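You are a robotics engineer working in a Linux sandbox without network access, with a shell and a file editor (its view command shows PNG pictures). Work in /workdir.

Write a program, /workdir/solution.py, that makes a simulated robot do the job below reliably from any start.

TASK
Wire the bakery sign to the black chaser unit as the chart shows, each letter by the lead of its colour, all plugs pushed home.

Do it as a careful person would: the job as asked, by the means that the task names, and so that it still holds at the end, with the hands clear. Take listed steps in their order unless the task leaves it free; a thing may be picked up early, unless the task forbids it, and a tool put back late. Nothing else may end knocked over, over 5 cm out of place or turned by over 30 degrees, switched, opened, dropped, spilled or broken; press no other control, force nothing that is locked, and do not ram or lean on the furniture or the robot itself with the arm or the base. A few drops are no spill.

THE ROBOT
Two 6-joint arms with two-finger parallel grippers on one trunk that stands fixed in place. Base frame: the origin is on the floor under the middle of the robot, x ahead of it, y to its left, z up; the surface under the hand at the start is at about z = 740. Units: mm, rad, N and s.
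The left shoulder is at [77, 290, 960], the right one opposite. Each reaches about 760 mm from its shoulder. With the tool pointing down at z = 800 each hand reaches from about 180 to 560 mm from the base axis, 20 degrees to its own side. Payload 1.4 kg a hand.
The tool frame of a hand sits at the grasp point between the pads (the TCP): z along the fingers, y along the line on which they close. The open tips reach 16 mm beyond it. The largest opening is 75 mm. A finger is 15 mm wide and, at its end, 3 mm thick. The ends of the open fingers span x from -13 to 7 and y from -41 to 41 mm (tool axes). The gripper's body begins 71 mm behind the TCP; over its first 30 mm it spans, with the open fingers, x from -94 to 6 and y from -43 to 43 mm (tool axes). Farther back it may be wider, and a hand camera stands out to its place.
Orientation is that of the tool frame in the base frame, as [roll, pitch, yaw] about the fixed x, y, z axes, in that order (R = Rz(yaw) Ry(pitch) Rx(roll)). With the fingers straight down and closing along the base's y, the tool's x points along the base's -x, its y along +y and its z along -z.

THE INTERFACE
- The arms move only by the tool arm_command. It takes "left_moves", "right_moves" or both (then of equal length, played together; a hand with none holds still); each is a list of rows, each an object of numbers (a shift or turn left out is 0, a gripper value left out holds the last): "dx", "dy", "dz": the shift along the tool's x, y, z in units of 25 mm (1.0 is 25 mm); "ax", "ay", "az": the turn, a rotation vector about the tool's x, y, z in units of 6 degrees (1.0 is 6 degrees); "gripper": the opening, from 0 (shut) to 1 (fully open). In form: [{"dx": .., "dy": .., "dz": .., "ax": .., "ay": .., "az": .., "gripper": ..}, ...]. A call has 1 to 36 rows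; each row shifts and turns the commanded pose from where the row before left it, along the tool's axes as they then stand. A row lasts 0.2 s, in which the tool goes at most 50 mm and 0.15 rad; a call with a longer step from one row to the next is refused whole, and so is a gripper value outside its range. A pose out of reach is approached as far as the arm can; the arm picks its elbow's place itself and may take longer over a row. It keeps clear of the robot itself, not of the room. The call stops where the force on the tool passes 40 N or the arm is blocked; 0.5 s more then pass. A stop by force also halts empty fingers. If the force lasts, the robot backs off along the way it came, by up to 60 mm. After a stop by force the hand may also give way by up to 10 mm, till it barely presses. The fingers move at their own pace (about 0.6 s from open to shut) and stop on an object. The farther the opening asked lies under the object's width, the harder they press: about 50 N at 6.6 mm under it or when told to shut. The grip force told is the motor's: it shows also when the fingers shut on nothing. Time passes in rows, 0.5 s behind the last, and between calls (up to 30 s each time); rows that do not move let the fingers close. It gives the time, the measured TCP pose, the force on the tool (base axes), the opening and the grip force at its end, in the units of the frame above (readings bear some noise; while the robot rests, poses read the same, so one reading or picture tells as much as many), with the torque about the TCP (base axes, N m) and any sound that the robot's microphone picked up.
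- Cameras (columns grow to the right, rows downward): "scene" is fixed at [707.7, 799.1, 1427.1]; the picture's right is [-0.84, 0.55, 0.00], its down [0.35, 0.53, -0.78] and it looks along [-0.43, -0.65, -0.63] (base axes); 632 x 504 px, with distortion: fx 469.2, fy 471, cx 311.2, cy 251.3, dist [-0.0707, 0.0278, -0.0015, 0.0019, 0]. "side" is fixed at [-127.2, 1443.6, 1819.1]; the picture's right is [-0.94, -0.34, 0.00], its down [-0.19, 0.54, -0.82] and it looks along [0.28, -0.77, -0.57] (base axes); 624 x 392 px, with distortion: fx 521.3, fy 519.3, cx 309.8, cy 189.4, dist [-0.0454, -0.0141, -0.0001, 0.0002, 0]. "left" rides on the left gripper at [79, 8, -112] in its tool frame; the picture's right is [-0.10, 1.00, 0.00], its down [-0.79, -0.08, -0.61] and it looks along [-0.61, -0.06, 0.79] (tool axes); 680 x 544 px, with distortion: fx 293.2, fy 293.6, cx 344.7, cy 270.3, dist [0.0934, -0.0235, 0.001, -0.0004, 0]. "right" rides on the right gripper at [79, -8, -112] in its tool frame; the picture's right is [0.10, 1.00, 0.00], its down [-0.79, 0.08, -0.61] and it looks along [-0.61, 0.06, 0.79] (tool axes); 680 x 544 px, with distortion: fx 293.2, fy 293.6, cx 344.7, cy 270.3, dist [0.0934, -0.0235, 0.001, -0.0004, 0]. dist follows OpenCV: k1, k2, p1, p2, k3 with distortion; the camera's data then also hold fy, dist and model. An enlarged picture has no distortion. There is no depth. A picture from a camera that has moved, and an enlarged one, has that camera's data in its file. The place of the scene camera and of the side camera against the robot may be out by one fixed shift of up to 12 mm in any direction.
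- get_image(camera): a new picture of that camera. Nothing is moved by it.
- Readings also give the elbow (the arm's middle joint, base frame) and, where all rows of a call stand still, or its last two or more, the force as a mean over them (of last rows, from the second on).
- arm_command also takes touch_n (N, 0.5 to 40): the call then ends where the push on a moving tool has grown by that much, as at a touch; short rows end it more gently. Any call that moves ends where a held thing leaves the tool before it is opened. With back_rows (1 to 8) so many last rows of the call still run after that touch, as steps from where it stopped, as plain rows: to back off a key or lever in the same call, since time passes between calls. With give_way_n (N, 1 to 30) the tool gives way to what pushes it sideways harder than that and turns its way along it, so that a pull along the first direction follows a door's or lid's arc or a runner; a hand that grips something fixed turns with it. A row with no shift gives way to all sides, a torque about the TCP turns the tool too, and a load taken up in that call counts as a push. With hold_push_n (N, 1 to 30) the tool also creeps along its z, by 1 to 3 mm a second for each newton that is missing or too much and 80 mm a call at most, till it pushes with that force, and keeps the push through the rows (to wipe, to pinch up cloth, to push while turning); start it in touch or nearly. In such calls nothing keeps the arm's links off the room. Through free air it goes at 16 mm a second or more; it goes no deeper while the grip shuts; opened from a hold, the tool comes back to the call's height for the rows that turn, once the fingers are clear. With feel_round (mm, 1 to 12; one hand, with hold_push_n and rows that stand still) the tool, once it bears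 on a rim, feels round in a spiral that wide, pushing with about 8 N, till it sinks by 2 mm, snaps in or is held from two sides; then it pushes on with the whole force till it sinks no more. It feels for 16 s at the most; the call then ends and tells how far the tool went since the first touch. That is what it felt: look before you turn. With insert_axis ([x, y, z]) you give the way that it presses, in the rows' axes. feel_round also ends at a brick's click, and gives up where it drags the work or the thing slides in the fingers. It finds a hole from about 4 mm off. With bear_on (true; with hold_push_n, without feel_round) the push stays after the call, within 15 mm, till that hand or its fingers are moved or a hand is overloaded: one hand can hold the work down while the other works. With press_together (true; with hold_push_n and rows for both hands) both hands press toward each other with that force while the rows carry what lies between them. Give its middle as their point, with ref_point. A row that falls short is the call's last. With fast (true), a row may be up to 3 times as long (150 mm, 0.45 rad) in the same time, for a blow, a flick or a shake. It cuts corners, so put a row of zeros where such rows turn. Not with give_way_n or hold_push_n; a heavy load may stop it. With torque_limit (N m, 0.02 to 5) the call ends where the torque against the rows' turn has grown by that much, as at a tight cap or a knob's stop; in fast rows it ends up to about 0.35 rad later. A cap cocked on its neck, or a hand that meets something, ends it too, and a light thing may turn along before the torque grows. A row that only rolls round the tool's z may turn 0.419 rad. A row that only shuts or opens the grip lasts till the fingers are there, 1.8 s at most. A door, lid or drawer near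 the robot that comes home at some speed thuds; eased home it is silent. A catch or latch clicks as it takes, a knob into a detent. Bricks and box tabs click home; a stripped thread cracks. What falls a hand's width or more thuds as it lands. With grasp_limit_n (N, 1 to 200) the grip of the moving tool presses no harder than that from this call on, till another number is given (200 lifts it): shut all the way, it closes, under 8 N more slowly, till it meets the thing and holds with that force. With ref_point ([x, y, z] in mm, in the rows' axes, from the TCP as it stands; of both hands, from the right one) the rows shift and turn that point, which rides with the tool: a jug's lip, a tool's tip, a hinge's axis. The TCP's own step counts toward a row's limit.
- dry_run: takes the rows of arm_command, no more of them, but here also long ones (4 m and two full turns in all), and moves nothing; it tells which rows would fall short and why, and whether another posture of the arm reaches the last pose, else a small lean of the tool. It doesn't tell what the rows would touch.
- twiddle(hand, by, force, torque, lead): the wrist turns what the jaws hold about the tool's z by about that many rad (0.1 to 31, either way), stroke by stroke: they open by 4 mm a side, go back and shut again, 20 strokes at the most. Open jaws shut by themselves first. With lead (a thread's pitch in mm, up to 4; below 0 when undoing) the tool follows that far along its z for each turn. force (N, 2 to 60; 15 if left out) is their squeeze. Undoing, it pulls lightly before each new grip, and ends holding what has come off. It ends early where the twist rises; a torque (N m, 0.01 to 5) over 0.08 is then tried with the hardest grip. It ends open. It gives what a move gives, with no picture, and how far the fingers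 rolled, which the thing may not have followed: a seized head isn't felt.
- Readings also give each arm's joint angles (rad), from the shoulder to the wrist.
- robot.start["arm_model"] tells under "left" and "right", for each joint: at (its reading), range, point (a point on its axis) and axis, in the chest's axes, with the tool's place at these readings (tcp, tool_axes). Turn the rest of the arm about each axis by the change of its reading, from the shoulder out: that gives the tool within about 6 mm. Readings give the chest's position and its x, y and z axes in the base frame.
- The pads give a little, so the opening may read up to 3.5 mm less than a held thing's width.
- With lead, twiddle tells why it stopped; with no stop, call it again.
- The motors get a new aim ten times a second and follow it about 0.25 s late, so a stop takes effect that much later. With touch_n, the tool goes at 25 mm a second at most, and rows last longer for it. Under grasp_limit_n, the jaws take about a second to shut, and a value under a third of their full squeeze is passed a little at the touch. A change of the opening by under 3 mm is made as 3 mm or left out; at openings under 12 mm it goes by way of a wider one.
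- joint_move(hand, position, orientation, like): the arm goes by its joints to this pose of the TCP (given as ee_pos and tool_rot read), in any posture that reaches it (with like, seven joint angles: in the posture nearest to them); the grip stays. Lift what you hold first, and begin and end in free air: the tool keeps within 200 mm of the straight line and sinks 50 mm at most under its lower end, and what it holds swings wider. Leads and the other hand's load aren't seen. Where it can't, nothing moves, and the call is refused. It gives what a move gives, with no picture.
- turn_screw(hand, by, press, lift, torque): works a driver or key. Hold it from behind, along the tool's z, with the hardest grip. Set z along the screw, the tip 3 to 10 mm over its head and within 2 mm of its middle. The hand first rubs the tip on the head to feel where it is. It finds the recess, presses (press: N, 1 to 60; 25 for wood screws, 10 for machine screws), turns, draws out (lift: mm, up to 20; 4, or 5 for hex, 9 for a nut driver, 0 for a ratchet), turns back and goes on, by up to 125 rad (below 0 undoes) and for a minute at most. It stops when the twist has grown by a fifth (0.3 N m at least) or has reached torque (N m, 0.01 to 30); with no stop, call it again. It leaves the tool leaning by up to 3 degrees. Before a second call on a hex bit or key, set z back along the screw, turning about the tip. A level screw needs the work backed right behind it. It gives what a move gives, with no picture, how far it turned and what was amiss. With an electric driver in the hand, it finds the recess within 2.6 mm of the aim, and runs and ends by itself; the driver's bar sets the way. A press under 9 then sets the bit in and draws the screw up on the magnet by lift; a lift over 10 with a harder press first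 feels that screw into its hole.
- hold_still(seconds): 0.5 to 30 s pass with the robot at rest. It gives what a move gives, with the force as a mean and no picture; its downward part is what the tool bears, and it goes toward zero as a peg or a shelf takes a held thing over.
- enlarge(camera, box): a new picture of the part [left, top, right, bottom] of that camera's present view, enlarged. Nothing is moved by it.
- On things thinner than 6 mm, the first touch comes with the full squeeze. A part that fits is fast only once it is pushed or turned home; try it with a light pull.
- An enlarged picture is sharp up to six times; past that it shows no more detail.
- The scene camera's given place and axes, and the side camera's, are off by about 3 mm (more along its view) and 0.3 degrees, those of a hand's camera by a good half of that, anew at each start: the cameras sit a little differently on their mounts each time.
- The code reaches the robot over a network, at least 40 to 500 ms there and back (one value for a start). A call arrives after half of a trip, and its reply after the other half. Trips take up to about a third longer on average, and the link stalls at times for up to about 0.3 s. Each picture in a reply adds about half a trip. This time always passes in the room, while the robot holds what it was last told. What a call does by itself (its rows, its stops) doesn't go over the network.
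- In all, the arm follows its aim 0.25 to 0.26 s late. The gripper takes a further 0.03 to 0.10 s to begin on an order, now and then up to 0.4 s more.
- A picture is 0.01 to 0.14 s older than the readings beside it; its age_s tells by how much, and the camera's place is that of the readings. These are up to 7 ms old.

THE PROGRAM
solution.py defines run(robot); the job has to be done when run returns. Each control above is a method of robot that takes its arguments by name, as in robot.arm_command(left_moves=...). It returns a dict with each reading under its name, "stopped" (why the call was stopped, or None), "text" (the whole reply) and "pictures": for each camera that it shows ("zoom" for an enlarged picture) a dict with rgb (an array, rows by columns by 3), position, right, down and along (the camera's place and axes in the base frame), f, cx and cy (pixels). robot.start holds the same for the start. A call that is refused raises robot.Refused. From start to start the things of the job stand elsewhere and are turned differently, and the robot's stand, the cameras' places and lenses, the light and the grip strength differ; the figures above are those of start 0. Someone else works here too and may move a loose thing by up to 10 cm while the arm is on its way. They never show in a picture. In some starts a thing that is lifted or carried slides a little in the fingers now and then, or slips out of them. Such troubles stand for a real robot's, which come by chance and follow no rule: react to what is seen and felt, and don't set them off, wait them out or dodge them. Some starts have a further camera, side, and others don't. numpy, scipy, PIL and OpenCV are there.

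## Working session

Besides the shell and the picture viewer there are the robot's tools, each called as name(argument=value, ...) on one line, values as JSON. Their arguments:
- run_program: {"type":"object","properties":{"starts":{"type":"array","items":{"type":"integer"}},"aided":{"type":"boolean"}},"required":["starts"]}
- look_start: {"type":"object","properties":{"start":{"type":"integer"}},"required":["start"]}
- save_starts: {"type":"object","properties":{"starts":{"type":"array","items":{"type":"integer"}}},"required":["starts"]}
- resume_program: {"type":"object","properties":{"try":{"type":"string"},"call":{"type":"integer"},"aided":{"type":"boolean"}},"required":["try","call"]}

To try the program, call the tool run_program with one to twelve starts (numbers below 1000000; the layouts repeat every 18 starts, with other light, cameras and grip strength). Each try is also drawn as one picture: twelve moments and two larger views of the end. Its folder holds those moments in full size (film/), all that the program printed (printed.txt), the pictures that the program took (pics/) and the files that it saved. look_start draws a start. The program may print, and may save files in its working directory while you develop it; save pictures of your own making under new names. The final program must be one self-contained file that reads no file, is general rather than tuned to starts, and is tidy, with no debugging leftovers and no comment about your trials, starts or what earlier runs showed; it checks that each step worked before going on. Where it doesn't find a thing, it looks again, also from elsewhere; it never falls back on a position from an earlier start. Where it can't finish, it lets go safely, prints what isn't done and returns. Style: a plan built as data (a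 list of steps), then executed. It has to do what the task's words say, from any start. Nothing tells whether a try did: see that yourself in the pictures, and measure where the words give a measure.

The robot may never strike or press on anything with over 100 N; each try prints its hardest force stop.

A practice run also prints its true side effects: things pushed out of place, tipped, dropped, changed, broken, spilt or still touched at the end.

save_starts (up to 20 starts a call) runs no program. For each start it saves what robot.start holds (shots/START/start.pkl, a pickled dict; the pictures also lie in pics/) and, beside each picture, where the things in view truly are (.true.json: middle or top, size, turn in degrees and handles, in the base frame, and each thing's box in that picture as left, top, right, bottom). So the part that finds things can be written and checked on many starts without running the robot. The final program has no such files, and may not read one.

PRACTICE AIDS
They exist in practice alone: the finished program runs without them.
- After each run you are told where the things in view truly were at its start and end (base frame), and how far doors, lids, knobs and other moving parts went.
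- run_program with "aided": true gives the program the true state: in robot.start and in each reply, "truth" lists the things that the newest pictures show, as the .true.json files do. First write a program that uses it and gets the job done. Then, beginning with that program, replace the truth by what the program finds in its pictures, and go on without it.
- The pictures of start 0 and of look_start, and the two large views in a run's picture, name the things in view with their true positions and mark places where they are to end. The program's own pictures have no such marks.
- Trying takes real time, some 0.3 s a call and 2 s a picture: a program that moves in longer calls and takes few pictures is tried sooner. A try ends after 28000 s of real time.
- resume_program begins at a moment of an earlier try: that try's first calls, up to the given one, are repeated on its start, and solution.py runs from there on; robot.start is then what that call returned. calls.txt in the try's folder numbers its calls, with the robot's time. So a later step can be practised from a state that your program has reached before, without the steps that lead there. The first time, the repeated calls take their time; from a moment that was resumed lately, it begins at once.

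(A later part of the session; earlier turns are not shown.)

```bash
cd /workdir; cat src/80_run.py src/55_pin.py ew.py
```

```text
# ---------------------------------------------------------------- the plan

Step = namedtuple("Step", "name action arguments", defaults=[()])


class Wiring(Job):
    """The steps of the job."""

    def __init__(self, robot):
        super().__init__(robot)
        self.leads = []

    def learn_rig(self):
        for arm in self.arms.values():
            self.park(arm)
        first = self.find_rig()
        for arm in sorted(self.arms.values(), key=lambda arm: arm is not first):
            self.tour(arm)
            self.park(arm)

    def read_chart(self):
        for (x, y, z), tilt in (((70, 0, 260), 72), ((110, 60, 280), 68)):
            for arm in self.nearest_first(self.rig[:3, 3]):
                self.make_way(arm)
                self.travel(arm, self.raised(arm, self.at_rig([x, y * arm.side, z], 0, tilt), 0), step=45)
                self.leads = chart_leads(self.zoom(arm, apply(self.rig @ CHART, CORNERS * (260, 160, 0))), self.rig)
                if self.leads:
                    return
        raise Trouble("the chart can't be read")

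    def spot_leads(self):
        """Notes on which side each lead lies."""
        best = dict.fromkeys(COLOURS, 0.5)
        for x, y in ((-45, 335), (20, 210)):
            for side in SIDE.values():
                view = self.look_from((x, y * side))
                for colour in (colour for colour in COLOURS if best[colour] < 0.9):
                    for score, plug in self.likely_plugs(view, colour)[:1]:
                        if score > best[colour]:
                            best[colour], self.sides[colour] = score, np.sign(self.local(plug[:3, 3])[1])
            if min(best.values()) > 0.7:
                break
        log('sides', self.sides, best)  #dev

    def recover(self, end, lead):
        """Lays down whatever a hand still holds."""
        for arm in self.arms.values():
            try:
                if self.hold is not None and self.widths[0] < arm.width < self.widths[1]:
                    self.put_down(arm, end, lead)
            finally:
                if arm.width < 16:
                    self.let_go(arm)

    def wire(self, end, lead):
        """Has goes at a socket until its plug is home."""
        if end == "sign" and ("chaser", lead) not in self.plugged:
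            raise Trouble("its other end is not in")
        misses = 0
        for _ in range(9):
            if (end, lead) in self.plugged or misses > 3:
                break
            try:
                self.plug_in(end, lead, move_first=misses == 2)
                misses = 0
            except (Trouble, self.robot.Refused) as trouble:
                print("%s: %s" % (lead.task(end), trouble))
                log('TROUBLE', trouble)  #dev
                STATS.append('T')  #dev
                misses += 1
                self.recover(end, lead)
        if (end, lead) not in self.plugged:
            raise Trouble("it did not come off in several goes")

    def inspect(self):
        """Looks at every plug that went in, and strikes off those that are no longer home."""
        for end, lead in sorted(self.plugged):
            out = self.standing(end, lead)
            if out is None or out >= FLUSH:
                print("%s: the plug is no longer home" % lead.task(end))
                self.plugged.remove((end, lead))

    def withdraw(self):
        for arm in self.arms.values():
            self.rest(arm)

    def open_ends(self):
        """The sockets that lack their plug, from the middle of the chaser outward: plugs are turned beside its ends."""
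        def rank(lead):
            arm = self.arms["left" if self.sides.get(lead.colour, 1) > 0 else "right"]
            socket = lead.socket("chaser")
            return abs(socket[1]), -np.linalg.norm(apply(self.rig, socket) - arm.base)

        return [(end, lead) for lead in sorted(self.leads, key=rank) for end in ENDS if (end, lead) not in self.plugged]


def survey_plan(job):
    return [Step("find the chaser and the sign", job.learn_rig),
            Step("read the chart", job.read_chart),
            Step("find the leads", job.spot_leads)]


def wiring_plan(job):
    return [Step(lead.task(end), job.wire, (end, lead)) for end, lead in job.open_ends()] \
        + [Step("check the plugs", job.inspect)]


def execute(job, step):
    """Carries out one step of a plan and tells whether it worked."""
    log('=====', step.name, 't=%.0f' % REC.time)  #dev
    STATS.append(' %s%s:' % (step.arguments[1].colour[0], step.arguments[0][0].upper()) if step.arguments else '')  #dev
    try:
        step.action(*step.arguments)
    except (Trouble, job.robot.Refused) as trouble:
        print("Could not %s: %s" % (step.name, trouble))
        log('FAILED', trouble)  #dev
        return False
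    return True


def run(robot):
    job = Wiring(robot)
    globals()['JOB'] = job  #dev
    if not all(execute(job, step) for step in survey_plan(job)):
        print("Not done: no lead is plugged in.")
        return
    for _ in range(3):
        for step in wiring_plan(job):
            execute(job, step)
        if not job.open_ends():
            break
    execute(job, Step("take the hands away", job.withdraw))
    undone = [lead.task(end) for end, lead in job.open_ends()]
    print("Not done: " + "; ".join(undone) if undone else "All twelve plugs are home.")

# ---------------------------------------------------------------- feeling for a socket

PIN = PIN_END - BODY[0]
TEST_PUSH = 7.0
# Each shove is a force (N) and how far the plug is rocked meanwhile (degrees).
SHOVES = {"chaser": ((13, 0), (17, 2), (21, 3), (25, 4), (29, 4), (32, 6)),
          "sign": ((13, 0), (16, 3), (19, 4), (21, 4), (22, 7), (23, 4))}
ROCKING = np.array([(0, 0), (1, 0), (0, 0.6), (-1, 0), (0, -0.6), (0.5, 0), (0, 0)])


class Pin:
    """A held plug's pin at a socket. Places are a depth along the socket and two figures across it, as read."""

    def __init__(self, cell, arm, mouth):
        self.cell, self.arm, self.mouth = cell, arm, mouth
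        self.nose = apply(cell.hold, X * PIN_END)
        self.snaps = cell.snaps

    def at(self, depth, across=(0, 0), lean=(0, 0)):
        axes = (self.mouth @ frame(axes=turn(np.radians(np.r_[0, lean]))) @ inv(self.cell.hold))[:3, :3]
        return frame(apply(self.mouth, np.r_[depth, across]) - axes @ self.nose, axes)

    @property
    def tip(self):
        return apply(inv(self.mouth) @ self.arm.pose, self.nose)

    @property
    def snapped(self):
        return self.cell.snaps > self.snaps

    def push(self, poses, forces, step=10):
        """Goes through poses while pushing along the socket, and gives the depth at the end."""
        poses = [self.cell.within_reach(self.arm, pose) for pose in poses]
        self.cell.go(self.arm, *poses, step=step, swing=0.06, push=np.outer(forces, self.mouth[:3, 0]), point=self.nose)
        return self.tip[0]

    def land(self, depth, across):
        """Sets the pin down lightly on a face that lies at about a depth."""
        self.draw_out(depth)
        self.cell.go(self.arm, self.at(min(self.tip[0], depth - 5), self.tip[1:]), self.at(depth - 4, across), step=7)
        self.cell.check_grip(self.arm)
        self.push([self.at(depth + 1, across)], [0.5], step=2.5)
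        return self.tip

    def draw_out(self, face):
        for pull in (2, 5, 8, 12):
            if self.tip[0] > face + 3.5:
                self.push([self.at(face - 4, self.tip[1:])] * 2, [-pull, 0])

    def back_off(self):
        self.draw_out(1.0)
        self.cell.go(self.arm, self.at(min(self.tip[0], -8), self.tip[1:]), self.at(-20), step=8)

    def feel_face(self):
        """The depth of the face beside the socket, under a light push and under the test push."""
        beside = np.array([7.5, 0])
        self.cell.go(self.arm, self.at(-9, beside), step=10)
        face, *across = self.land(-1, beside)
        for _ in range(3):
            last, face = face, self.push([self.at(face + 2, across)], [2])
            if face - last < 1.8:
                break
        pressed = self.push([self.at(face + 2, across)], [TEST_PUSH])
        log('face: last %.1f light %.1f pressed %.1f' % (last, face, pressed), np.array(across), self.tip, self.arm.force)  #dev
        return face, pressed if 0 < pressed - face < 3.5 else face + 1.7

    def push_home(self, face, across, shoves):
        """Shoves harder and harder till the plug snaps in or turns out not to be in the socket."""
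        for force, rock in shoves:
            poses = [self.at(face + PIN - 1, across, lean) for lean in (rock * ROCKING if rock else np.zeros((3, 2)))]
            while force > 10 and any(posture(self.arm, pose, force * self.mouth[:3, 0], 0) is None for pose in poses[:5]):
                force -= 2
            depth = self.push(poses + poses[-1:], [force] * len(poses) + [2], step=18) - face
            log('   shove %d: depth %.1f' % (force, depth), self.tip, self.arm.width)  #dev
            self.cell.check_grip(self.arm)
            if self.snapped or depth > PIN + 3 or (depth < 1.5 and force > shoves[0][0]):
                break
            across = (across + self.tip[1:]) / 2
        STATS.append('%d%s' % (force, '' if self.snapped else '!'))  #dev
        return depth

    def seek(self, shoves, tries=14):
        """Tries the likeliest places for the socket in turn. Tells whether the plug seems to have gone home."""
        face, pressed = self.feel_face()
        if abs(face) > 9:
            return False
        sight = self.cell.hold[:3, :3].T @ unit(self.nose - LENS)
        places = grid(Y, Z, 6, 0.25)[:, 1:]
        off = np.linalg.norm((places - 0.6 * np.clip(face, -3, 3) * sight[1:] / sight[0]) / (1.1, 1.4), axis=1)
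        belief = np.exp(-0.5 * off ** 2) + 0.04 * np.exp(-0.125 * off ** 2)
        side, trim = int(np.sqrt(len(places))), np.zeros(2)
        for _ in range(tries):
            across = places[cv2.GaussianBlur(belief.reshape(side, side), (0, 0), 3.5).argmax()]
            landed = self.land(face, across + trim)[1:]
            trim = np.clip(trim + 0.4 * (across - landed), -2, 2)
            gain = self.push([self.at(face + 2, landed)], [TEST_PUSH]) - pressed
            log('peck', across, 'landed', landed, 'gain %.1f' % gain, self.tip)  #dev
            STATS.append('.')  #dev
            if gain > 1.0 or self.snapped:
                depth = self.push_home(face, landed, shoves)
                if self.snapped or PIN - 2 < depth < PIN + 3:
                    self.push([self.at(self.tip[0], self.tip[1:])], [0.5])
                    return True
                if depth > 3.5:
                    return False
            if gain < -1.5:
                face, pressed = min(face, pressed + gain - 0.8), pressed + gain + 0.5
            belief *= 1 - 0.9 * np.exp(-(np.linalg.norm(places - landed, axis=1) / 1.5) ** 4)
        return False

run = wrap(whole)
```

```bash
cd /workdir; cat src/40_plug.py src/50_room.py src/45_chart.py
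```

```text
# ---------------------------------------------------------------- a plug, and its pose from its colour and outline

# A plug's frame lies amid its body: x toward the pin, y and z across the flats.
BODY = np.array([13.9, 6.37, 6.37])
ROUNDING = 2.2
PIN_END, PIN_RADIUS = 23.0, 2.7
PIN_RINGS = np.array([[20.8, PIN_RADIUS], [PIN_END, 1.35]])
RELIEF_END, RELIEF_RADII = -23.0, (4.25, 3.0)
CORNERS = np.array([[i, j, k] for i in (-1, 1) for j in (-1, 1) for k in (-1, 1)], float)
BENCH_TONE = np.array([1.14, 1.0, 0.74])
HUES = {"red": (0, 11), "orange": (24, 9), "yellow": (48, 11), "green": (137, 35), "blue": (221, 25)}
COLOURS = list(HUES) + ["white"]


def units(vectors):
    return vectors / np.linalg.norm(vectors, axis=-1, keepdims=True)


def ramp(values, low, high):
    return np.clip((values - low) / (high - low), 0, 1)


def bench_colour(rgb):
    """The colour that the bench top has in a picture."""
    pixels = rgb[::3, ::3].reshape(-1, 3).astype(np.float32)
    ratios = pixels / (pixels[:, 1:2] + 1) / BENCH_TONE
    tan = (np.abs(ratios - 1).max(1) < 0.14) & (pixels[:, 1] > 60)
    return np.median(pixels[tan], axis=0) if tan.sum() > 200 else 150 * BENCH_TONE


def tint(view, colour, shaded=False):
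    """For each pixel how well it fits a lead's colour, from 0 to 1."""
    rgb = cv2.GaussianBlur(view.rgb.astype(np.float32), (0, 0), 0.7) * view.arm.balance.astype(np.float32)
    hue, strength, value = cv2.split(cv2.cvtColor(rgb, cv2.COLOR_RGB2HSV))
    light = value / np.float32((bench_colour(view.rgb) * view.arm.balance).max())
    if colour == "white":
        return ramp(strength, 0.26, 0.16) * ramp(light, *((0.3, 0.45) if shaded else (0.5, 0.8)))
    middle, width = HUES[colour]
    least = 0.45 if colour in ("orange", "yellow") else 0.25
    vivid = np.maximum(ramp(strength, least, least + 0.2), ramp(strength * light, least, least + 0.25))
    return ramp(np.abs(wrapped(hue - middle)), 1.4 * width, 0.8 * width) * vivid * ramp(value, 12, 30)


def sample(image, pixels):
    table = pixels.reshape(-1, pixels.shape[-2], 2).astype(np.float32)
    return cv2.remap(image, table, None, cv2.INTER_LINEAR, borderMode=cv2.BORDER_REPLICATE).astype(np.float32)


def behind_body(points, eye, margin):
    """Whether the line of sight through each point crosses the plug's body (all in the plug's frame)."""
    rays = points - eye
    rays = np.where(np.abs(rays) < 1e-9, 1e-9, rays)
    a, b = (-BODY - margin - eye) / rays, (BODY + margin - eye) / rays
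    return np.minimum(a, b).max(-1) < np.maximum(a, b).min(-1)


def outline(eye):
    """Points of a plug's outline as seen from eye, their outward normals, and which of them are the pin's."""
    corners = CORNERS * (BODY - ROUNDING)
    sight = unit(-eye)
    across = unit(np.cross(sight, np.eye(3)[np.abs(sight).argmin()]))
    drawn = (corners - eye) @ np.array([across, np.cross(sight, across)]).T / ((corners - eye) @ sight)[:, None]
    ring = corners[cv2.convexHull(drawn.astype(np.float32), returnPoints=False).ravel()]
    ahead = np.roll(ring, -1, 0)
    sides = units(np.cross(ahead - ring, ring - eye))
    sides *= np.sign((sides * ring).sum(1))[:, None]
    side = unit(np.cross(X, eye))
    points, normals = [], []
    for a, b, normal, before in zip(ring, ahead, sides, np.roll(sides, 1, 0)):
        shares = np.linspace(0, 1, int(np.linalg.norm(np.cross(b - a, sight)) / 1.2) + 2)
        for place, out in [(a, unit(normal + before))] + [(a + share * (b - a), normal) for share in shares]:
            place = place + ROUNDING * out
            stem = RELIEF_RADII[0] if place[0] < 0 else PIN_RADIUS if eye[0] > BODY[0] else -1
            if abs(out[0]) < 0.3 or abs(side @ place) > stem + 0.6:
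                points.append(place)
                normals.append(out)
    body = len(points)
    for sign in (-1, 1):
        for x in np.arange(RELIEF_END + 1, -BODY[0], 1.2):
            points.append(X * x + sign * side * np.interp(-x, (BODY[0], -RELIEF_END), RELIEF_RADII))
            normals.append(sign * side)
    relief = len(points)
    for sign in (-1, 1):
        for x in np.arange(BODY[0] + 1, PIN_RINGS[0, 0], 1.0):
            points.append(X * x + sign * side * PIN_RADIUS)
            normals.append(sign * side)
    out = unit(np.cross(side, X * PIN_END - eye))
    out *= np.sign(out[0])
    for swing in (-1.2, -0.6, -0.3, -0.1, 0.1, 0.3, 0.6, 1.2):
        normal = unit(out + swing * side)
        outward = normal - X * normal[0]
        x, radius = PIN_RINGS[(PIN_RINGS @ [normal[0], np.linalg.norm(outward)]).argmax()]
        points.append(X * x + radius * unit(outward))
        normals.append(normal)
    points, normals, index = np.array(points), np.array(normals), np.arange(len(points))
    free = (index < body) | ~behind_body(points, eye, 0.0)
    return points[free], normals[free], (index >= relief)[free]


def match_plug(view, tinted, pose, shifts, band, rear=-99.0):
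    """For some shifts of a pose, how well the plug's colour ends at its outline, from a place on its axis forward."""
    points, normals, pin = outline(apply(inv(pose), view.pose[:3, 3]))
    used = ~pin & (points[:, 0] > rear)
    points, normals = points[used], normals[used]
    lengthwise = np.abs(normals[:, 0]) > 0.5 * np.abs(normals[:, 0]).max()
    weights = np.where(lengthwise, 0.45 / lengthwise.sum(), 0.55 / max(1, (~lengthwise).sum()))
    stem = np.outer([-20, -23, -26, 22, 25, 28] if rear < RELIEF_END else [], X)
    probes = np.vstack([points - band * normals, points + band * normals, stem])
    weights = np.r_[weights, -weights, np.sign(stem[:, 0]) * -0.08]
    return sample(tinted, view.pixels(apply(pose, probes) + shifts[:, None])) @ weights / (1 + 0.04 * len(stem))


def match_pin(view, pose, shifts, band):
    """For some shifts of a pose, how well the pin ends where it stops standing out from what lies behind."""
    eye = apply(inv(pose), view.pose[:3, 3])
    points, normals, pin = outline(eye)
    end = pin & (normals[:, 0] > 0.3)
    if not end.any():
        return np.zeros(len(shifts))
    side = unit(np.cross(X, eye))
    ground = [X * x + side * out for x in (PIN_END - 1, PIN_END + 2) for out in (-4.2, 4.2)]
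    probes = np.vstack([points[end] - band * normals[end], points[end] + band * normals[end], ground])
    colours = sample(view.rgb, view.pixels(apply(pose, probes) + shifts[:, None]))
    behind = np.median(colours[:, -4:], axis=1, keepdims=True)
    shade = np.log((colours[:, :-4] + 15) / (behind + 15))
    odd = ramp(np.abs(shade.mean(2)) + 2 * np.ptp(shade, axis=2), 0.15, 0.4)
    return odd[:, :end.sum()].mean(1) - odd[:, end.sum():].mean(1)


def edge_offsets(view, tinted, points, normals, pin, reach):
    """How far along each normal the plug's edge lies (mm), and how sharp it is."""
    rays = points - view.pose[:3, 3]
    pixel = np.linalg.norm(rays.mean(0)) / view.lens[0, 0]
    steps = np.arange(-reach - 3 * pixel, reach + 3 * pixel, pixel / 2)
    along = units(np.cross(normals, rays))
    lines = shares = 0
    for shift in (-0.3, 0, 0.3):
        pixels = view.pixels((points + shift * along)[:, None] + steps[None, :, None] * normals[:, None])
        lines, shares = lines + sample(view.rgb, pixels) / 3, shares + sample(tinted, pixels) / 3
    slope = np.linalg.norm(gaussian_filter1d(lines, 2.4, axis=1, order=1), axis=2)
    slope /= np.sqrt(gaussian_filter1d(lines.mean(2), 4, axis=1) + 20)
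    fall = np.clip(-12 * gaussian_filter1d(shares, 5, axis=1, order=1), 0.05, 1)
    gate = np.where(pin[:, None], 1.0, fall)
    best = (slope * gate * np.exp(-0.5 * (steps / reach) ** 2))[:, 1:-1].argmax(1) + 1
    rows = np.arange(len(best))
    a, b, c = (slope[rows, best + k] for k in (-1, 0, 1))
    fraction = np.clip((a - c) / np.minimum(2 * (a - 2 * b + c), -1e-6), -1, 1)
    return steps[best] + fraction * pixel / 2, b * gate[rows, best] * view.shows(points, 4)


def beside_pads(points, eye):
    """Which points of a held plug's outline the fingers may cover (all in the tool's frame)."""
    corner = np.array([6.5, 0, 17]) - eye
    return (np.cross(corner, points - eye)[:, 1] < 0) & (np.abs(points[:, 1]) > 5)


def fit_plug(view, tinted, guess, spread, reaches=(1.5, 1.0, 0.6, 0.4, 0.4), tool=None):
    """The plug's pose near a guess that fits the edges in a view, and the share of its outline that was found."""
    pose = guess
    for reach in reaches:
        points, normals, pin = outline(apply(inv(pose), view.pose[:3, 3]))
        if tool is not None:
            seen = ~beside_pads(apply(inv(tool) @ pose, points), apply(inv(tool), view.pose[:3, 3]))
            points, normals, pin = points[seen], normals[seen], pin[seen]
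        misses, sharp = edge_offsets(view, tinted, apply(pose, points), normals @ pose[:3, :3].T, pin, reach)
        slopes, weights = np.c_[np.cross(points, normals), normals], ramp(sharp, 0.03, 0.15)
        gone = np.r_[turn_of(inv(guess) @ pose), apply(inv(guess), pose[:3, 3])]
        change = np.zeros(6)
        for scale in (1.0, 0.5, 0.25, 0.2, 0.2):
            trust = weights / (1 + ((misses - slopes @ change) / (scale * max(reach, 0.7))) ** 2) / (0.3 * reach) ** 2
            change = np.linalg.solve(slopes.T @ (slopes * trust[:, None]) + np.diag(spread ** -2.0),
                                     slopes.T @ (trust * misses) - gone / spread ** 2)
        pose = pose @ frame(change[3:], turn(change[:3]))
    return float(np.mean((weights > 0.2) & (np.abs(misses - slopes @ change) < 0.3))), pose


def grid(first, second, reach, step):
    steps = np.arange(-reach, reach + step / 2, step)
    return (steps[:, None, None] * first + steps[None, :, None] * second).reshape(-1, 3)


def lying(place, direction):
    """A plug that lies flat with its pin toward a direction (degrees)."""
    return frame(place, turn(Z * np.radians(direction)))


def held(x, z, angle):
    """A plug between the pads, in the tool's frame; its pin is turned from the fingers' way toward the camera."""
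    return frame([x, 0, z], turn(Y * np.radians(angle - 90)))


def held_angle(hold):
    return np.degrees(np.arctan2(hold[0, 0], hold[2, 0]))


def as_held(pose):
    """A plug's pose in the tool's frame once the pads have squared it up."""
    return held(pose[0, 3], pose[2, 3], held_angle(pose))


def match_lying(view, tinted, place, directions, reach):
    """The best match of a lying plug within reach of a place, as (score, pose)."""
    for shifts, band in ((grid(X, Y, reach, 2), 2.0), (grid(X, Y, 2.1, 0.7), 1.8)):
        scores = np.array([match_plug(view, tinted, lying(place, d), shifts, band) for d in directions])
        i, j = np.unravel_index(scores.argmax(), scores.shape)
        place, direction = place + shifts[j], directions[i]
        directions = direction + np.arange(-6, 7, 3)
    return float(scores.max()), lying(place, direction)


def lying_plugs(view, colour, height, allowed):
    """The plugs of a colour that a view shows lying at a height and at allowed places, as (score, pose), the best first."""
    tinted = tint(view, colour)
    ahead = view.pose[:3, 3] + 120 * view.pose[:3, 2]
    image, places = view.flat(np.r_[ahead[:2], height], X, Y, 330, 330, 1.0, tinted)
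    inside = cv2.distanceTransform((cv2.blur(image, (3, 3)) > 0.35).astype(np.uint8), cv2.DIST_L2, 5)
    inside = cv2.GaussianBlur(inside, (0, 0), 2.5)
    peaks = (inside == cv2.dilate(inside, disc(15))) & (inside > 2.2) & (inside < 13)
    spots = places[peaks][np.argsort(np.abs(inside[peaks] - 6))]
    found = []
    for spot in spots[allowed(spots)][:10]:
        score, plug = match_lying(view, tinted, spot, range(0, 360, 12), 12)
        if all(apart(plug, other)[0] > 10 for _, other in found):
            found.append((score, plug))
    return sorted(found, key=lambda match: -match[0])


def clutter(view, height):
    """Places on the bench that a view shows covered by something, as an array of points."""
    ahead = view.pose[:3, 3] + 120 * view.pose[:3, 2]
    image, places = view.flat(np.r_[ahead[:2], height], X, Y, 330, 330, 1.0)
    image = cv2.GaussianBlur(image, (0, 0), 0.8) + 4
    bench = bench_colour(view.rgb) + 4
    shade = np.log(image / bench)
    odd = (np.ptp(shade, axis=2) > 0.22) & (image.max(2) > 0.45 * bench.max())
    return places[::2, ::2][(cv2.blur(odd.astype(np.float32), (3, 3)) > 0.6)[::2, ::2] & view.shows(places[::2, ::2], 2)]


def held_plugs(view, colour, tool, guess, angles, reach):
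    """For each angle the score and the pose (in the tool's frame) of a held plug that is up to reach mm off a guess."""
    tinted = tint(view, colour, shaded=True)
    rear = 0.0 if colour == "white" and held_angle(guess) > 0 else -99.0
    sight = unit(apply(tool, guess[:3, 3]) - view.pose[:3, 3])
    steps = np.array(np.meshgrid(np.arange(-reach, reach, 0.45), (-4, -2, 0, 2, 4), np.linspace(-2.4, 2.4, 7))).reshape(3, -1).T
    shifts = steps @ [unit(np.cross(tool[:3, 1], sight)), sight, tool[:3, 1]]

    def scores(pose, shifts):
        return (match_plug(view, tinted, pose, shifts, 0.6, rear) + 0.3 * match_pin(view, pose, shifts, 0.6)) / 1.3

    fits = []
    for angle in angles:
        pose = tool @ held(guess[0, 3], guess[2, 3], angle)
        pose = moved(pose, shifts[(scores(pose, shifts) - 0.002 * steps[:, 1] ** 2 - 0.005 * steps[:, 2] ** 2).argmax()])
        quality, pose = fit_plug(view, tinted, pose, np.array([0.01, 0.006, 0.01, 2, 0.7, 2]), (0.6, 0.4, 0.4), tool)
        fits.append((0.75 * scores(pose, np.zeros((1, 3)))[0] + 0.25 * quality, inv(tool) @ pose))
    return fits


# ---------------------------------------------------------------- where a hand has room

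# Boxes in the rig's frame: the chaser, the sign's foot, its letters, and the chart's stand.
FIXTURES = np.array([[(-38.5, -129, -CHASER_TOP), (38.5, 129, 0)],
                     [(SIGN_FACE, -252, -CHASER_TOP), (275, 252, 12)],
                     [(243, -250, -CHASER_TOP), (265, 250, 113)],
                     [(340, -260, -CHASER_TOP), (520, 260, 300)]])
BENCH = np.array([(-115, -420, -99), (330, 450, 99)], float)
PLUG_BOXES = {"chaser": [(-8, -8, 0), (8, 8, 37)], "sign": [(-37, -8, -8), (0, 8, 8)]}
CHEST_PLATE = np.array([(-200, -410, 800), (150, 410, 845)], float)
LENS = np.array([86.0, 0, -118])
PAD = np.array([-5.0, 0, 9])
WRIST_RADIUS = 38.0
CRUISE = 120.0


def line(corners, step=7):
    corners = np.array(corners, float)
    return np.vstack([np.linspace(a, b, int(np.linalg.norm(b - a) / step) + 2) for a, b in zip(corners, corners[1:])])


SPINE = line([X * -40, X * PIN_END])
FINGER = line([(6, 0, -70), (6, 0, 16), (-10, 0, 16), (-24, 0, 0), (-42, 0, -23), (-60, 0, -39), (-94, 0, -55)])
FINGER_THICKNESS = np.interp(FINGER[:, 2], (-58, -12, 16), (21, 7, 3))
PALM = np.vstack([line([(6, -43, z), (6, 43, z), (-94, 43, z), (-94, -43, z), (6, -43, z)], 15) for z in (-60, -100)]
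                 + [line([(6, 0, -95), LENS + Z * 14], 15), LENS + CORNERS * (14, 22, 14)])


def box_gap(points, box):
    """How far points keep from a box; below zero inside it."""
    out = np.maximum(box[0] - points, points - box[1])
    return np.linalg.norm(np.maximum(out, 0), axis=-1) + np.minimum(out.max(-1), 0)


def hidden_by(points, eye, boxes):
    """Whether a box stands between the eye and each point."""
    rays = np.where(np.abs(points - eye) < 1e-9, 1e-9, points - eye)
    hidden = np.zeros(points.shape[:-1], bool)
    for low, high in boxes:
        a, b = (low - eye) / rays, (high - eye) / rays
        enters, leaves = np.minimum(a, b).max(-1), np.maximum(a, b).min(-1)
        hidden |= (enters < leaves) & (enters < 1) & (leaves > 0)
    return hidden


def fingers(width):
    """Points on the inner and outer edges of both fingers, in the tool's frame."""
    return np.vstack([FINGER + np.outer(width / 2 + FINGER_THICKNESS * out, side * Y) for side in (-1, 1) for out in (0, 1)])


def least_gap(points, boxes):
    return box_gap(np.asarray(points)[:, None], np.transpose(boxes, (1, 0, 2))).min()


def hand_points(width):
    return np.vstack([fingers(width), PALM])


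def wrist_points(arm, joints):
    """The middles of the wrist's motors, in the tool's frame."""
    tool, points, bases = arm.chain(joints)
    return apply(inv(tool), [points[3], points[4], points[4] + 30 * bases[4, 0]])


def off_the_chest(told):
    """Whether the robot lets its hand be sent to a pose, for the plate at its chest."""
    return box_gap(apply(told, LENS), CHEST_PLATE) > 36 and box_gap(apply(told, FINGER), CHEST_PLATE).min() > 24


def posture(arm, pose, push=(0, 0, 0), spare=10):
    """Joint angles for a pose that leave some reach to spare and allow a push (N), or None."""
    joints = arm.joints_for(pose, arm.ready)
    if joints is None:
        return None
    sent = joints + arm.yielding(joints, push)
    inside = (np.minimum(joints, sent) > arm.limits[:, 0] + 0.04) & (np.maximum(joints, sent) < arm.limits[:, 1] - 0.04)
    told = arm.chain(joints)[0]
    farther = moved(told, spare * unit((told[:3, 3] - arm.base) * [1, 1, 0]))
    if inside.all() and off_the_chest(told) and off_the_chest(arm.chain(sent)[0]) and arm.solve(farther, joints) is not None:
        return joints
    return None


# ---------------------------------------------------------------- the chart

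# The chart leans behind the sign. Its own frame has x toward its right and y toward its foot.
CHART = frame([445, 0, 175], np.array([-Y, unit([-0.5, 0, -0.866]), unit([0.866, 0, -0.5])]).T)
CHART_LETTERS = np.array([[65 * (k - 2.5), -82, 0] for k in range(6)], float)
CHART_OUTPUTS = np.array([[41.5 * (k - 2.5), 92, 0] for k in range(6)], float)
LETTERS = "BAKERY"
ENDS = ("chaser", "sign")


class Lead(namedtuple("Lead", "letter colour output")):
    """A line of the chart: the letter and the chaser's output that it joins, both counted from the left."""

    def socket(self, end):
        return CHASER_SOCKETS[self.output] if end == "chaser" else SIGN_SOCKETS[self.letter]

    def task(self, end):
        socket = "output %d" % (self.output + 1) if end == "chaser" else "letter " + LETTERS[self.letter]
        return "plug the %s lead into %s" % (self.colour, socket)


def chart_leads(view, rig):
    """The leads that the chart calls for, or None if it can't be read."""
    chart = rig @ CHART

    def drawn(image=None):
        return view.flat(chart[:3, 3], chart[:3, 0], chart[:3, 1], 280, 190, 1.0, image)

    def row(mask, usual):
        signs = [b for b in blobs(mask, places) if 60 < b[1] < 1100 and 8 < b[2] < 40 and 16 < b[3] < 55]
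        return np.array([blob[0] for _, blob in pair_up(signs, apply(chart, usual), 70)])

    image, places = drawn()
    grey = image.min(2)
    ground, peak = cv2.morphologyEx(grey, cv2.MORPH_OPEN, disc(7)), cv2.dilate(grey, disc(7))
    masks = {colour: drawn(tint(view, colour))[0] > 0.4 for colour in HUES}
    letters = row(masks["red"], CHART_LETTERS)
    outputs = row((grey > (ground + peak) / 2) & (ground < 0.65 * peak), CHART_OUTPUTS)
    if len(letters) < 6 or len(outputs) < 6:
        log('chart rows', len(letters), len(outputs))  #dev
        return None
    down = (places - letters.mean(0)) @ chart[:3, 1] / ((outputs.mean(0) - letters.mean(0)) @ chart[:3, 1])
    leads = []
    for colour, mask in masks.items():
        ends = []
        for marks, low, high in ((letters, 0.17, 0.27), (outputs, 0.72, 0.82)):
            points = places[mask & (down > low) & (down < high)]
            near = np.abs((marks[:, None] - points) @ chart[:3, 0]) < 14
            ends.append(int(near.sum(1).argmax()) if near.sum() > 20 else None)
        leads.append(Lead(ends[0], colour, ends[1]))
    # The white line does not stand out from the paper: it joins what the others leave free.
    letters = set(range(6)) - {lead.letter for lead in leads}
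    outputs = set(range(6)) - {lead.output for lead in leads}
    if len(letters) > 1 or len(outputs) > 1:
        log('chart lines', leads)  #dev
        return None
    return sorted(leads + [Lead(letters.pop(), "white", outputs.pop())])
```

```bash
cd /workdir; cat dev.py; cat a27.py; cat cp.py; ls runs | tail -20
```

```text
# ---- development only
import pickle, time as _time, traceback as _tb
np.set_printoptions(precision=1, suppress=True, linewidth=200)
_LOG = []
RESUME = None
def log(*a):
    _LOG.append('%4d ' % len(REC.calls) + ' '.join(('%.2f' % x if isinstance(x, float) else str(x)) for x in a))
def _pack(r):
    r = dict(r)
    if r.get('pictures'): r['pictures'] = {c: dict(p, rgb=None, png=cv2.imencode('.png', p['rgb'])[1]) for c, p in r['pictures'].items()}
    return r
def _unpack(r):
    r = dict(r)
    if r.get('pictures'): r['pictures'] = {c: dict(p, rgb=cv2.imdecode(p['png'], 1)) for c, p in r['pictures'].items()}
    return r
class Recorder:
    def __init__(s, robot):
        s._r = robot; s.start = robot.start; s.Refused = robot.Refused; s.calls = []; s.old = []; s.time = 0
        if RESUME:
            d = pickle.load(open('/workdir/runs/%s/rec.pkl' % RESUME[0], 'rb')); s.start = d['start']; s.old = d['calls'][:RESUME[1]]
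        s.truth = s.start.get('truth')
    def __getattr__(s, name):
        def call(**k):
            if len(s.calls) < len(s.old):
                n, k, r = s.old[len(s.calls)]
                assert n == name, 'replay diverged at %d: %s, not %s' % (len(s.calls) + 1, name, n)
                s.calls.append((n, k, r)); r = _unpack(r)
            else:
                r = getattr(s._r, name)(**k)
                s.calls.append((name, k, _pack(r)))
            if r.get('truth') and r.get('pictures'): s.truth = r['truth']
            if 'time' in r: s.time = r['time']
            if r.get('stopped'): log('   [stopped: %s]' % r['stopped'])
            for line in r.get('text', '').split('\n'):
                if 'time' in r and line.split(':')[0] not in ('time', 'chest position', 'chest axes', 'stopped') and not line.startswith(('left_', 'right_', 'hardest press', 'stops so far', 'stopped in')) and 'joints allow' not in line: log('   [%s]' % line[:300])
            return r
        return call
    def save(s):
        pickle.dump(dict(start=s.start, calls=s.calls), open('rec.pkl', 'wb'))
        open('log.txt', 'w').write('\n'.join(_LOG) + '\n')
def wrap(fn):
    def run(robot):
        rec = Recorder(robot); globals()['REC'] = rec
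        try: fn(rec)
        except Exception:
            log(_tb.format_exc()); print(_tb.format_exc()[-600:])
        finally: rec.save()
    return run
def true_plugs(colour):
    return sorted([t for t in REC.truth if t['name'] == colour + ' barrel plug'], key=lambda t: t['centre'][0])
def box_round(view, point, mm):
    uv = view.pixels(point); half = max(57, mm * view.lens[0, 0] / np.linalg.norm(point - view.pose[:3, 3]))
    return [uv[0] - half, uv[1] - half * .8, uv[0] + half, uv[1] + half * .8]
def zoom(c, arm, point, mm):
    v = View(REC.start['pictures'][arm.name]); v.pose = arm.pose @ arm.eye @ arm.seat
    b = np.clip(box_round(v, np.array(point, float), mm), 0, [679, 543, 679, 543])
    return c.look(arm, b)
def aim(arm, eye, at, up=Z):
    """tool pose whose camera is at eye and looks at a point (12 degrees above the fingertips in the picture)"""
    z = unit(np.array(at, float) - eye); x = unit(np.cross(up, z)); y = np.cross(z, x)
    return frame(eye, np.array([x, y, z]).T) @ frame((0, 0, 0), turn(X * -0.35)) @ inv(arm.eye)
def st(arm, tag=''):
    p = arm.pose; e = Rotation.from_matrix(p[:3, :3] @ np.diag([-1., 1, -1])).as_euler('ZYX', degrees=True)
    log(tag, arm.name, p[:3, 3], e * [1, -1, 1], 'F', arm.force, 'w', arm.width)
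def hd(H): return 'c %s g %.1f' % (H[:3, 3], held_angle(H))
def pd(c, P): Q = inv(c.rig) @ P; return 'rig %s h %.0f' % (Q[:3, 3], heading(Q[:3, 0]))
def truth_rig(c, colour):
    return [np.round(apply(inv(c.rig), t['centre'])) for t in true_plugs(colour)] if REC.truth else None
def begin(robot):
    c = Job(robot)
    for a in c.arms.values(): c.park(a)
    first = c.find_rig()
    for a in [first] + [a for a in c.arms.values() if a is not first]:
        c.tour(a); c.park(a)
    return c, c.arms['left'], c.arms['right']

def tr(c, colour):
    c.robot.get_image(camera='scene')
    return ['%s %s' % (np.round(c.local(t['centre'])), t.get('turn_deg', t.get('turn', ''))) for t in true_plugs(colour)]
def tt(c, colour, cam='scene'):
    c.robot.get_image(camera=cam)
    log('   truth', [(t['centre'], t['tilt'], t['yaw']) for t in true_plugs(colour)])
STATS = []
final_run = run
def whole(robot):
    try: final_run(robot)
    finally: print(''.join(STATS)); log(''.join(STATS))
"""landings for rig places"""
import pickle, numpy as np, replay, time
m=replay.load('solution.py'); m.REC=type('R',(),dict(calls=[],truth=None,time=0))
st=pickle.load(open('shots/0/start.pkl','rb'))
for rx,ry in ((270,-20),(275,40),(280,95),(330,-70),(335,40),(338,120),(390,-40),(390,30),(385,100),(395,120)):
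    c=m.Wiring(type('R',(),dict(start=st))()); c.rig=m.frame([rx,ry,776])
    c.leads=[m.Lead(k,col,k) for k,col in enumerate(("green", "red", "yellow", "blue", "white", "orange"))]
    c.sides=dict(green=-1,red=1,yellow=-1,blue=1,white=1,orange=-1); out=[]; t0=time.time()
    for s in c.wiring_steps():
        end,lead=s.arguments
        if end=='chaser':
            arms=c.arms_for(end,lead)
            a=c.arms['left' if c.sides[lead.colour]>0 else 'right']
            other=a not in arms
            if other: a=arms[0]
            p,t=c.landing(a,lead)
            o=c.option('sign',lead,c.rig@m.lying(p,m.heading(p-lead.socket('chaser'))),c.arms.values())
            out.append('%s%s(%d,%d)t%d p%s %s'%('HANDOVER ' if other else '',lead.colour[0],p[0],p[1],t,c.pivot_tilt(a,lead),o[0].name[0] if o else '-'))
        c.plugged.add((end,lead))
    print((rx,ry),' '.join(out),'%.0fs'%(time.time()-t0))
"""cp.py cols width RUN:call,call-call ... -> v/m.png"""
import pickle,cv2,sys,glob,montage
ims=[];tags=[]
for spec in sys.argv[3:]:
    run,calls=spec.split(':'); a,b=run.split('_') if '_' in run else (run,'')
    d=pickle.load(open(glob.glob('runs/%s_start%s/rec.pkl'%(a,b or '*'))[0],'rb'))
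    for c in calls.split(','):
        for i in range(int(c.split('-')[0]),int(c.split('-')[-1])+1):
            r=d['calls'][i-1][2]
            for cam,p in (r.get('pictures') or {}).items():
                ims.append(cv2.cvtColor(cv2.imdecode(p['png'],1),cv2.COLOR_RGB2BGR)); tags.append('%s:%d %s'%(run,i,cam))
montage.montage(ims,'v/m.png',int(sys.argv[1]),int(sys.argv[2]),tags)
030_start42
030_start51
031_start2
031_start5
032_start0
032_start14
032_start2
032_start7
033_start12
033_start14
033_start2
033_start3
033_start6
033_start9
034_start11
034_start14
034_start15
034_start3
034_start4
034_start9
```

```bash
cd /workdir; for r in runs/034_*; do echo $r; tail -1 $r/log.txt | cut -c1-300; grep -c . $r/calls.txt; tail -1 $r/calls.txt | cut -c1-150; done; grep -n "TROUBLE\|FAILED" runs/034_*/log.txt | cut -c1-200
```

```text
runs/034_start11
 632  yC:.13 yS:.13 bC:.13 bS:..16 wC:.17 wS:......19 rC:.17 rS:.19 gC:T.17 gS:ss.19 oC:T.13 oS:.9!.19
632
632 1171.6 s arm_command
runs/034_start14
 524  yC:.13 yS:.16 bC:.13 bS:.16 wC:.13 wS:..13 rC:.13 rS:.19 gC:s.17 gS:...13 oC:.17 oS:.16
524
524 920.8 s arm_command
runs/034_start15
 502  bC:.25 bS:.16 yC:.17 yS:.13 wC:.21 wS:.19 rC:.17 rS:..13 gC:.17 gS:.13 oC:.13 oS:.19
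502
502 918.6 s arm_command
runs/034_start3
 614  yC:.17 yS:ss.13 bC:.13 bS:.13 wC:..17 wS:.16 rC:.13 rS:s.13 gC:.21 gS:ss.16 oC:.13 oS:ss.19
614
614 1090.9 s arm_command
runs/034_start4

212
212 447.9 s enlarge
runs/034_start9
 600  bC:..21 bS:..13 yC:.17 yS:sssT.16 wC:.17 wS:T.19 rC:.17 rS:.19 gC:.17 gS:.19 oC:.13 oS:.13
600
600 1114.0 s arm_command
runs/034_start11/log.txt:132: 361 TROUBLE the plug does not turn in the fingers
runs/034_start11/log.txt:177: 487 TROUBLE the plug does not turn in the fingers
runs/034_start9/log.txt:77: 244 TROUBLE the right arm has no way to the socket
runs/034_start9/log.txt:112: 332 TROUBLE the plug is not where it was
```

```bash
cd /workdir; sed -n 1,140p runs/034_start14/log.txt | cut -c1-220
```

```text
   0 ===== find the chaser and the sign t=0
  38 ===== read the chart t=50
  40 ===== find the leads t=54
  45 sides {'red': np.float64(1.0), 'blue': np.float64(1.0), 'white': np.float64(1.0), 'orange': np.float64(-1.0), 'yellow': np.float64(-1.0), 'green': np.float64(-1.0)} {'red': 0.9854910477570936, 'orange': 0.9063197200
  45 ===== plug the yellow lead into output 3 t=65
  46 survey right yellow [('0.97', 'rig [ -88.7 -404.   -29.6] h -177'), ('0.84', 'rig [ 214.9 -385.4  -29.6] h 3'), ('0.49', 'rig [ 105.8 -390.3  -29.6] h 165'), ('0.48', 'rig [ 156.1 -395.5  -29.6] h -162'), ('0.47', '
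  46 take right Take(way=-1, tilt=-10, roll=0, back=10.5, opening=30)
  48 close look 1.00 q 0.94 rig [ -87.2 -404.1  -29.2] h -177 moved [ 1.5 -0.1  0.5]
  53 shut 12.50 off [ 1.  -0.7  1. ]
  59 in hand 0.90 c [ 6.9  0.8 12.2] g 79.9 tip [29.5  0.8 16.2] guess c [ 5.6  0.  13.7] g 80.0
  64 pivoted [  48.7 -112.     2.9] 12.90
  67 in hand 0.92 c [-8.2  1.8 23.2] g 29.6 tip [ 3.2  1.6 43.2] guess c [-1.   0.8 20.6] g 24.0
  67 landing [ 107.5 -166.2  -29.6] 25
  71 in hand 0.74 c [-7.9  0.5 24. ] g 29.7 tip [ 3.5  0.5 43.9] guess c [-8.2  1.8 23.2] g 29.6
  73 insert right chaser spin 59
  78 face: last 1.0 light 2.2 pressed 3.6 [ 9.1 -1.1] [ 3.6  7.9 -2.9] [-4.1 -5.6  8.7]
  81 peck [0. 2.] landed [-0.7  2.6] gain 3.4 [ 7.  -1.5  1.9]
  82    [heard: snap]
  82    shove 13: depth 9.1 [11.3  0.2  2.9] 11.90
  85 ===== plug the yellow lead into letter K t=140
  87 survey right yellow [('0.95', 'rig [  92.9 -102.2  -29.6] h -96'), ('0.49', 'rig [ 97.3 -15.8 -29.6] h -81'), ('0.47', 'rig [ 98.9 -51.4 -29.6] h -81'), ('0.46', 'rig [ 84.5  28.5 -29.6] h 105')] [array([-11.,  19.,
  87 take left Take(way=1, tilt=22, roll=0, back=4.6, opening=30)
  90 close look 1.00 q 0.99 rig [  92.6 -105.5  -29.6] h -95 moved [-0.3 -3.4 -0. ]
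  94 shut 12.50 off [-0.7 -0.5 -1.1]
  97 in hand 0.71 c [-6.1  0.5 12. ] g -68.2 tip [-27.5   0.5  20.6] guess c [-7.   0.  14.4] g -68.0
  99 insert left sign spin 0
 104 face: last -0.4 light 0.3 pressed 2.1 [7.2 0.1] [2.1 6.9 0.7] [-15.4   0.9   2.3]
 107 peck [0. 0.] landed [1. 1.] gain 3.1 [5.1 0.5 1.7]
 108    shove 13: depth 5.3 [5.5 0.7 0.9] 11.90
 109    [heard: snap]
 109    shove 16: depth 9.2 [9.4 0.1 1.4] 11.90
 112 ===== plug the blue lead into output 4 t=194
 114 survey left blue [('0.99', 'rig [-85.8 282.9 -29.6] h -179'), ('0.92', 'rig [217.  283.6 -29.6] h -2')] [array([-98., 282., -29.]), array([208., 286., -29.])]
 114 take left Take(way=-1, tilt=-10, roll=0, back=10.5, opening=30)
 116 close look 1.00 q 0.88 rig [-82.3 282.7 -29.5] h -180 moved [ 3.5 -0.1  0.1]
 120 shut 12.50 off [-0.4 -0.8 -0.3]
 126 in hand 0.78 c [ 6.8 -0.8 12.4] g 79.8 tip [29.4 -0.7 16.4] guess c [ 4.5  0.  12.7] g 79.9
 131 pivoted [ 50.  112.7   2.3] 12.90
 134 in hand 0.85 c [-7.2 -0.7 22.3] g 22.0 tip [ 1.4 -0.6 43.6] guess c [-1.2 -0.8 20.6] g 24.0
 134 landing [  95.  -184.5  -29.6] 25
 138 in hand 0.92 c [-6.7 -0.3 22.9] g 22.1 tip [ 1.9 -0.2 44.2] guess c [-7.2 -0.7 22.3] g 22.0
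 140 insert left chaser spin -32
 145 face: last 0.9 light 2.4 pressed 2.7 [ 7.6 -2.1] [ 2.7  8.4 -3.6] [-2.7  2.1 12.4]
 148 peck [0.  1.8] landed [-0.7  2.1] gain 4.1 [ 6.8 -0.4  1.3]
 149    [heard: snap]
 149    shove 13: depth 9.1 [11.5 -0.9  2. ] 11.90
 152 ===== plug the blue lead into letter E t=267
 155 survey right blue [('1.00', 'rig [ 124.2 -200.9  -29.6] h -81')] [array([-10., -20.,  13.]), array([ 116., -200.,  -29.])]
 155 take left Take(way=1, tilt=22, roll=0, back=4.6, opening=30)
 158 close look 1.00 q 0.94 rig [ 123.3 -203.4  -29.5] h -81 moved [-0.9 -2.5  0.1]
 163 shut 12.50 off [-0.1  0.7 -1.2]
 166 in hand 0.70 c [-9.8  0.7 15.6] g -68.4 tip [-31.1   0.7  24.1] guess c [-8.5  0.  14.7] g -68.1
 168 insert left sign spin 0
 173 face: last 2.4 light 3.2 pressed 4.9 [8.4 1. ] [4.9 8.  1.8] [-5.3 -1.5 -0.4]
 176 peck [ 0. -1.] landed [-1.4 -0.4] gain 2.5 [ 7.4  0.6 -0.2]
 177    shove 13: depth 5.1 [ 8.3  0.4 -0.7] 11.90
 178    [heard: snap]
 178    shove 16: depth 9.0 [12.2  0.3  0.2] 11.90
 181 ===== plug the white lead into output 5 t=323
 183 survey left white [('0.80', 'rig [ 52.9 356.7 -29.6] h 171'), ('0.59', 'rig [ 14.1 497.1 -29.6] h -117'), ('0.59', 'rig [-68.6 501.2 -29.6] h 24'), ('0.56', 'rig [ 90.1 629.4 -29.6] h -81'), ('0.55', 'rig [ 68.7 636
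 184 close look 1.00 q 0.87 rig [ 52.9 357.4 -29.5] h 171 moved [-0.   0.7  0.2]
 184 take left Take(way=-1, tilt=-10, roll=0, back=10.5, opening=30)
 186 close look 0.99 q 0.95 rig [ 56.1 355.9 -29.2] h 170 moved [ 3.2 -1.5  0.2]
 191 shut 12.50 off [ 1.8 -0.1 -0.9]
 197 in hand 0.72 c [ 8.8 -0.2  9.4] g 80.0 tip [31.4 -0.1 13.4] guess c [ 6.8  0.  12.2] g 79.9
 202 pivoted [ 49.9 112.7   4.1] 12.90
 205 in hand 0.77 c [-2.4  0.  16.4] g 10.1 tip [ 1.6 -0.2 39. ] guess c [ 2.3 -0.2 20.7] g 24.0
 205 landing [ 106.1 -186.4  -29.6] 25
 209 in hand 0.74 c [-4.7  0.1 17.7] g 22.1 tip [ 4.   0.4 39. ] guess c [-2.4  0.  16.4] g 10.1
 211 insert left chaser spin -38
 216 face: last -1.7 light -1.6 pressed -1.3 [ 8.5 -0.8] [-1.3  9.3 -1.4] [ 0.7  0.3 12. ]
 219 peck [ 0.  -1.2] landed [ 0.6 -1.8] gain 3.3 [ 2.   1.2 -2.7]
 220    [heard: snap]
 220    shove 13: depth 8.6 [ 6.9  0.4 -1.8] 11.90
 223 ===== plug the white lead into letter R t=399
 226 survey right white [('0.79', 'rig [ 144.8 -240.9  -29.6] h -66'), ('0.52', 'rig [ 57.3 -64.9 -29.6] h -39')] [array([-10., -59.,  13.]), array([ 137., -239.,  -29.])]
 227 close look 0.92 q 0.94 rig [ 144.6 -239.   -29.4] h -66 moved [-0.2  2.   0.2]
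 227 take right Take(way=1, tilt=30, roll=0, back=4.6, opening=30)
 229 close look 0.99 q 0.97 rig [ 143.4 -236.6  -29.4] h -66 moved [-1.2  2.4 -0. ]
 233 shut 12.50 off [-0.  -0.4 -0.9]
 236 in hand 0.46 c [-8.   0.1 16.8] g -59.8 tip [-27.9   0.1  28.3] guess c [-6.2  0.  15.6] g -59.8
 238 insert right sign spin 0
 243 face: last -2.9 light -2.2 pressed -0.5 [ 6.4 -1.2] [-0.5  6.3 -1.8] [-11.3  -3.9  -0.4]
 246 peck [0.  0.5] landed [-1.1 -3.1] gain 0.1 [-0.4 -1.5 -2.5]
 249 peck [0.  0.5] landed [-1.2  1.3] gain 2.8 [ 2.3 -1.6  1.9]
 250    [heard: snap]
 250    shove 13: depth 9.1 [ 7.  -1.5  1.2] 11.90
 253 ===== plug the red lead into output 2 t=450
 256 survey left red [('0.98', 'rig [-28.4 385.3 -29.6] h -180'), ('0.82', 'rig [272.4 376.6 -29.6] h -3')] [array([-42., 385., -29.]), array([265., 379., -29.])]
 256 take left Take(way=-1, tilt=-10, roll=0, back=10.5, opening=30)
 258 close look 1.00 q 0.92 rig [-26.9 385.6 -29.5] h 178 moved [1.5 0.3 0.2]
 262 shut 12.50 off [-0.4 -1.5 -1.4]
 268 in hand 0.81 c [ 5.6 -0.4  9.9] g 79.6 tip [28.2 -0.3 14.1] guess c [ 5.   0.  11.6] g 79.7
 273 pivoted [ 51.4 112.2   3.9] 12.90
 276 in hand 0.90 c [-5.7 -0.5 18.7] g 24.9 tip [ 4.  -0.5 39.5] guess c [ 0.2 -0.4 18.2] g 24.0
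 276 landing [ 65.  238.5 -29.6] 25
 280 in hand 0.85 c [-5.8  0.7 18.9] g 25.3 tip [ 4.   0.7 39.7] guess c [-5.7 -0.5 18.7] g 24.9
 282 insert left chaser spin -49
 287 face: last 0.8 light 1.5 pressed 2.0 [ 6.3 -1.1] [ 2.   6.5 -2.1] [ 3.1  0.  12.8]
 290 peck [0.  1.2] landed [-0.   1.4] gain 3.6 [5.5 0.5 0.4]
 291    [heard: snap]
 291    shove 13: depth 9.2 [10.7  0.5  1.2] 11.90
 294 ===== plug the red lead into letter A t=524
 296 survey left red [('0.97', 'rig [ 82.4 198.3 -29.6] h 99')] [array([-11.,  61.,  13.]), array([ 72., 199., -29.])]
 296 take left Take(way=1, tilt=22, roll=0, back=4.6, opening=30)
 298 close look 1.00 q 1.00 rig [ 83.8 197.1 -29.6] h 98 moved [ 1.3 -1.2 -0. ]
 302 shut 12.50 off [-1.  -1.  -1.8]
 305 in hand 0.75 c [-9.7 -0.2 15.3] g -68.4 tip [-31.1  -0.3  23.7] guess c [-8.8  0.  14.2] g -68.2
 307 insert left sign spin 0
 312 face: last 0.6 light 0.8 pressed 2.8 [ 6.  -0.6] [ 2.8  7.3 -0.2] [-14.9   0.3   1.6]
 315 peck [ 0.  -0.2] landed [-1.8 -0.4] gain 2.0 [ 4.8 -1.   0.3]
 316    shove 13: depth 4.5 [ 5.3 -1.6 -0.5] 11.90
 317    shove 16: depth 5.7 [ 6.5 -2.4  0. ] 11.90
 318    [heard: snap]
 318    shove 19: depth 9.2 [ 9.9 -2.4 -0.1] 11.90
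 321 ===== plug the green lead into output 1 t=581
 324 survey right green [('0.93', 'rig [  42.9 -303.   -29.6] h 153')] [array([  35., -303.,  -29.]), array([ 333., -350.,  -29.])]
 326 survey right green [] [array([  35., -303.,  -29.]), array([ 333., -350.,  -29.])]
 328 survey right green [] [array([  35., -303.,  -29.]), array([ 333., -350.,  -29.])]
 330 survey right green [('0.86', 'rig [ 335.9 -352.7  -29.6] h -6')] [array([  35., -303.,  -29.]), array([ 333., -350.,  -29.])]
 331 close look 1.00 q 0.97 rig [ 336.9 -350.8  -29.8] h -4 moved [ 1.   1.9 -0.2]
 331 shift right Take(way=-1, tilt=15, roll=0, back=5, opening=26) to rig [  40.  -200.   -29.6] h 153 (0, -18, 18)
 333 close look 1.00 q 0.88 rig [  41.4 -302.1  -29.7] h 153 moved [-1.4  0.9 -0. ]
 338 shut 12.50 off [-1.  -1.9 -0.4]
 346 survey right green [] [array([  34., -202.,  -29.]), array([ 306., -343.,  -29.])]
 348 survey right green [('0.96', 'rig [  41.9 -201.5  -29.6] h 153')] [array([  34., -202.,  -29.]), array([ 306., -343.,  -29.])]
 348 take left Take(way=-1, tilt=5, roll=0, back=10.5, opening=30)
 351 close look 1.00 q 0.95 rig [  42.6 -205.2  -29.5] h 154 moved [ 0.7 -3.7  0.1]
 356 shut 12.50 off [ 0.7 -0.8 -1. ]
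 362 in hand 0.80 c [ 7.6 -0.4  8.7] g 94.7 tip [30.5 -0.4  6.8] guess c [6.5 0.  9.4] g 95.1
 367 pivoted [ 54.1 113.2   3.9] 12.90
 370 in hand 0.89 c [-5.5 -0.3 20.4] g 37.3 tip [ 8.5 -0.3 38.7] guess c [-0.6 -0.4 20.8] g 24.0
 370 landing [ 95.  264.5 -29.6] 25
 374 in hand 0.81 c [-5.5  0.4 21.9] g 39.5 tip [ 9.1  0.5 39.7] guess c [-5.5 -0.3 20.4] g 37.3
 376 insert left chaser spin -56
 381 face: last 1.4 light 1.5 pressed 2.4 [ 7.6 -1.1] [ 2.4  8.2 -2.5] [ 0.4  1.9 14.2]
 384 peck [0. 2.] landed [0.6 1.4] gain 2.9 [5.3 0.6 0.5]
 385    shove 13: depth 5.4 [ 6.9 -0.1  2.5] 11.90
 386    [heard: snap]
 386    shove 17: depth 8.8 [10.3  0.8  1.7] 11.90
```

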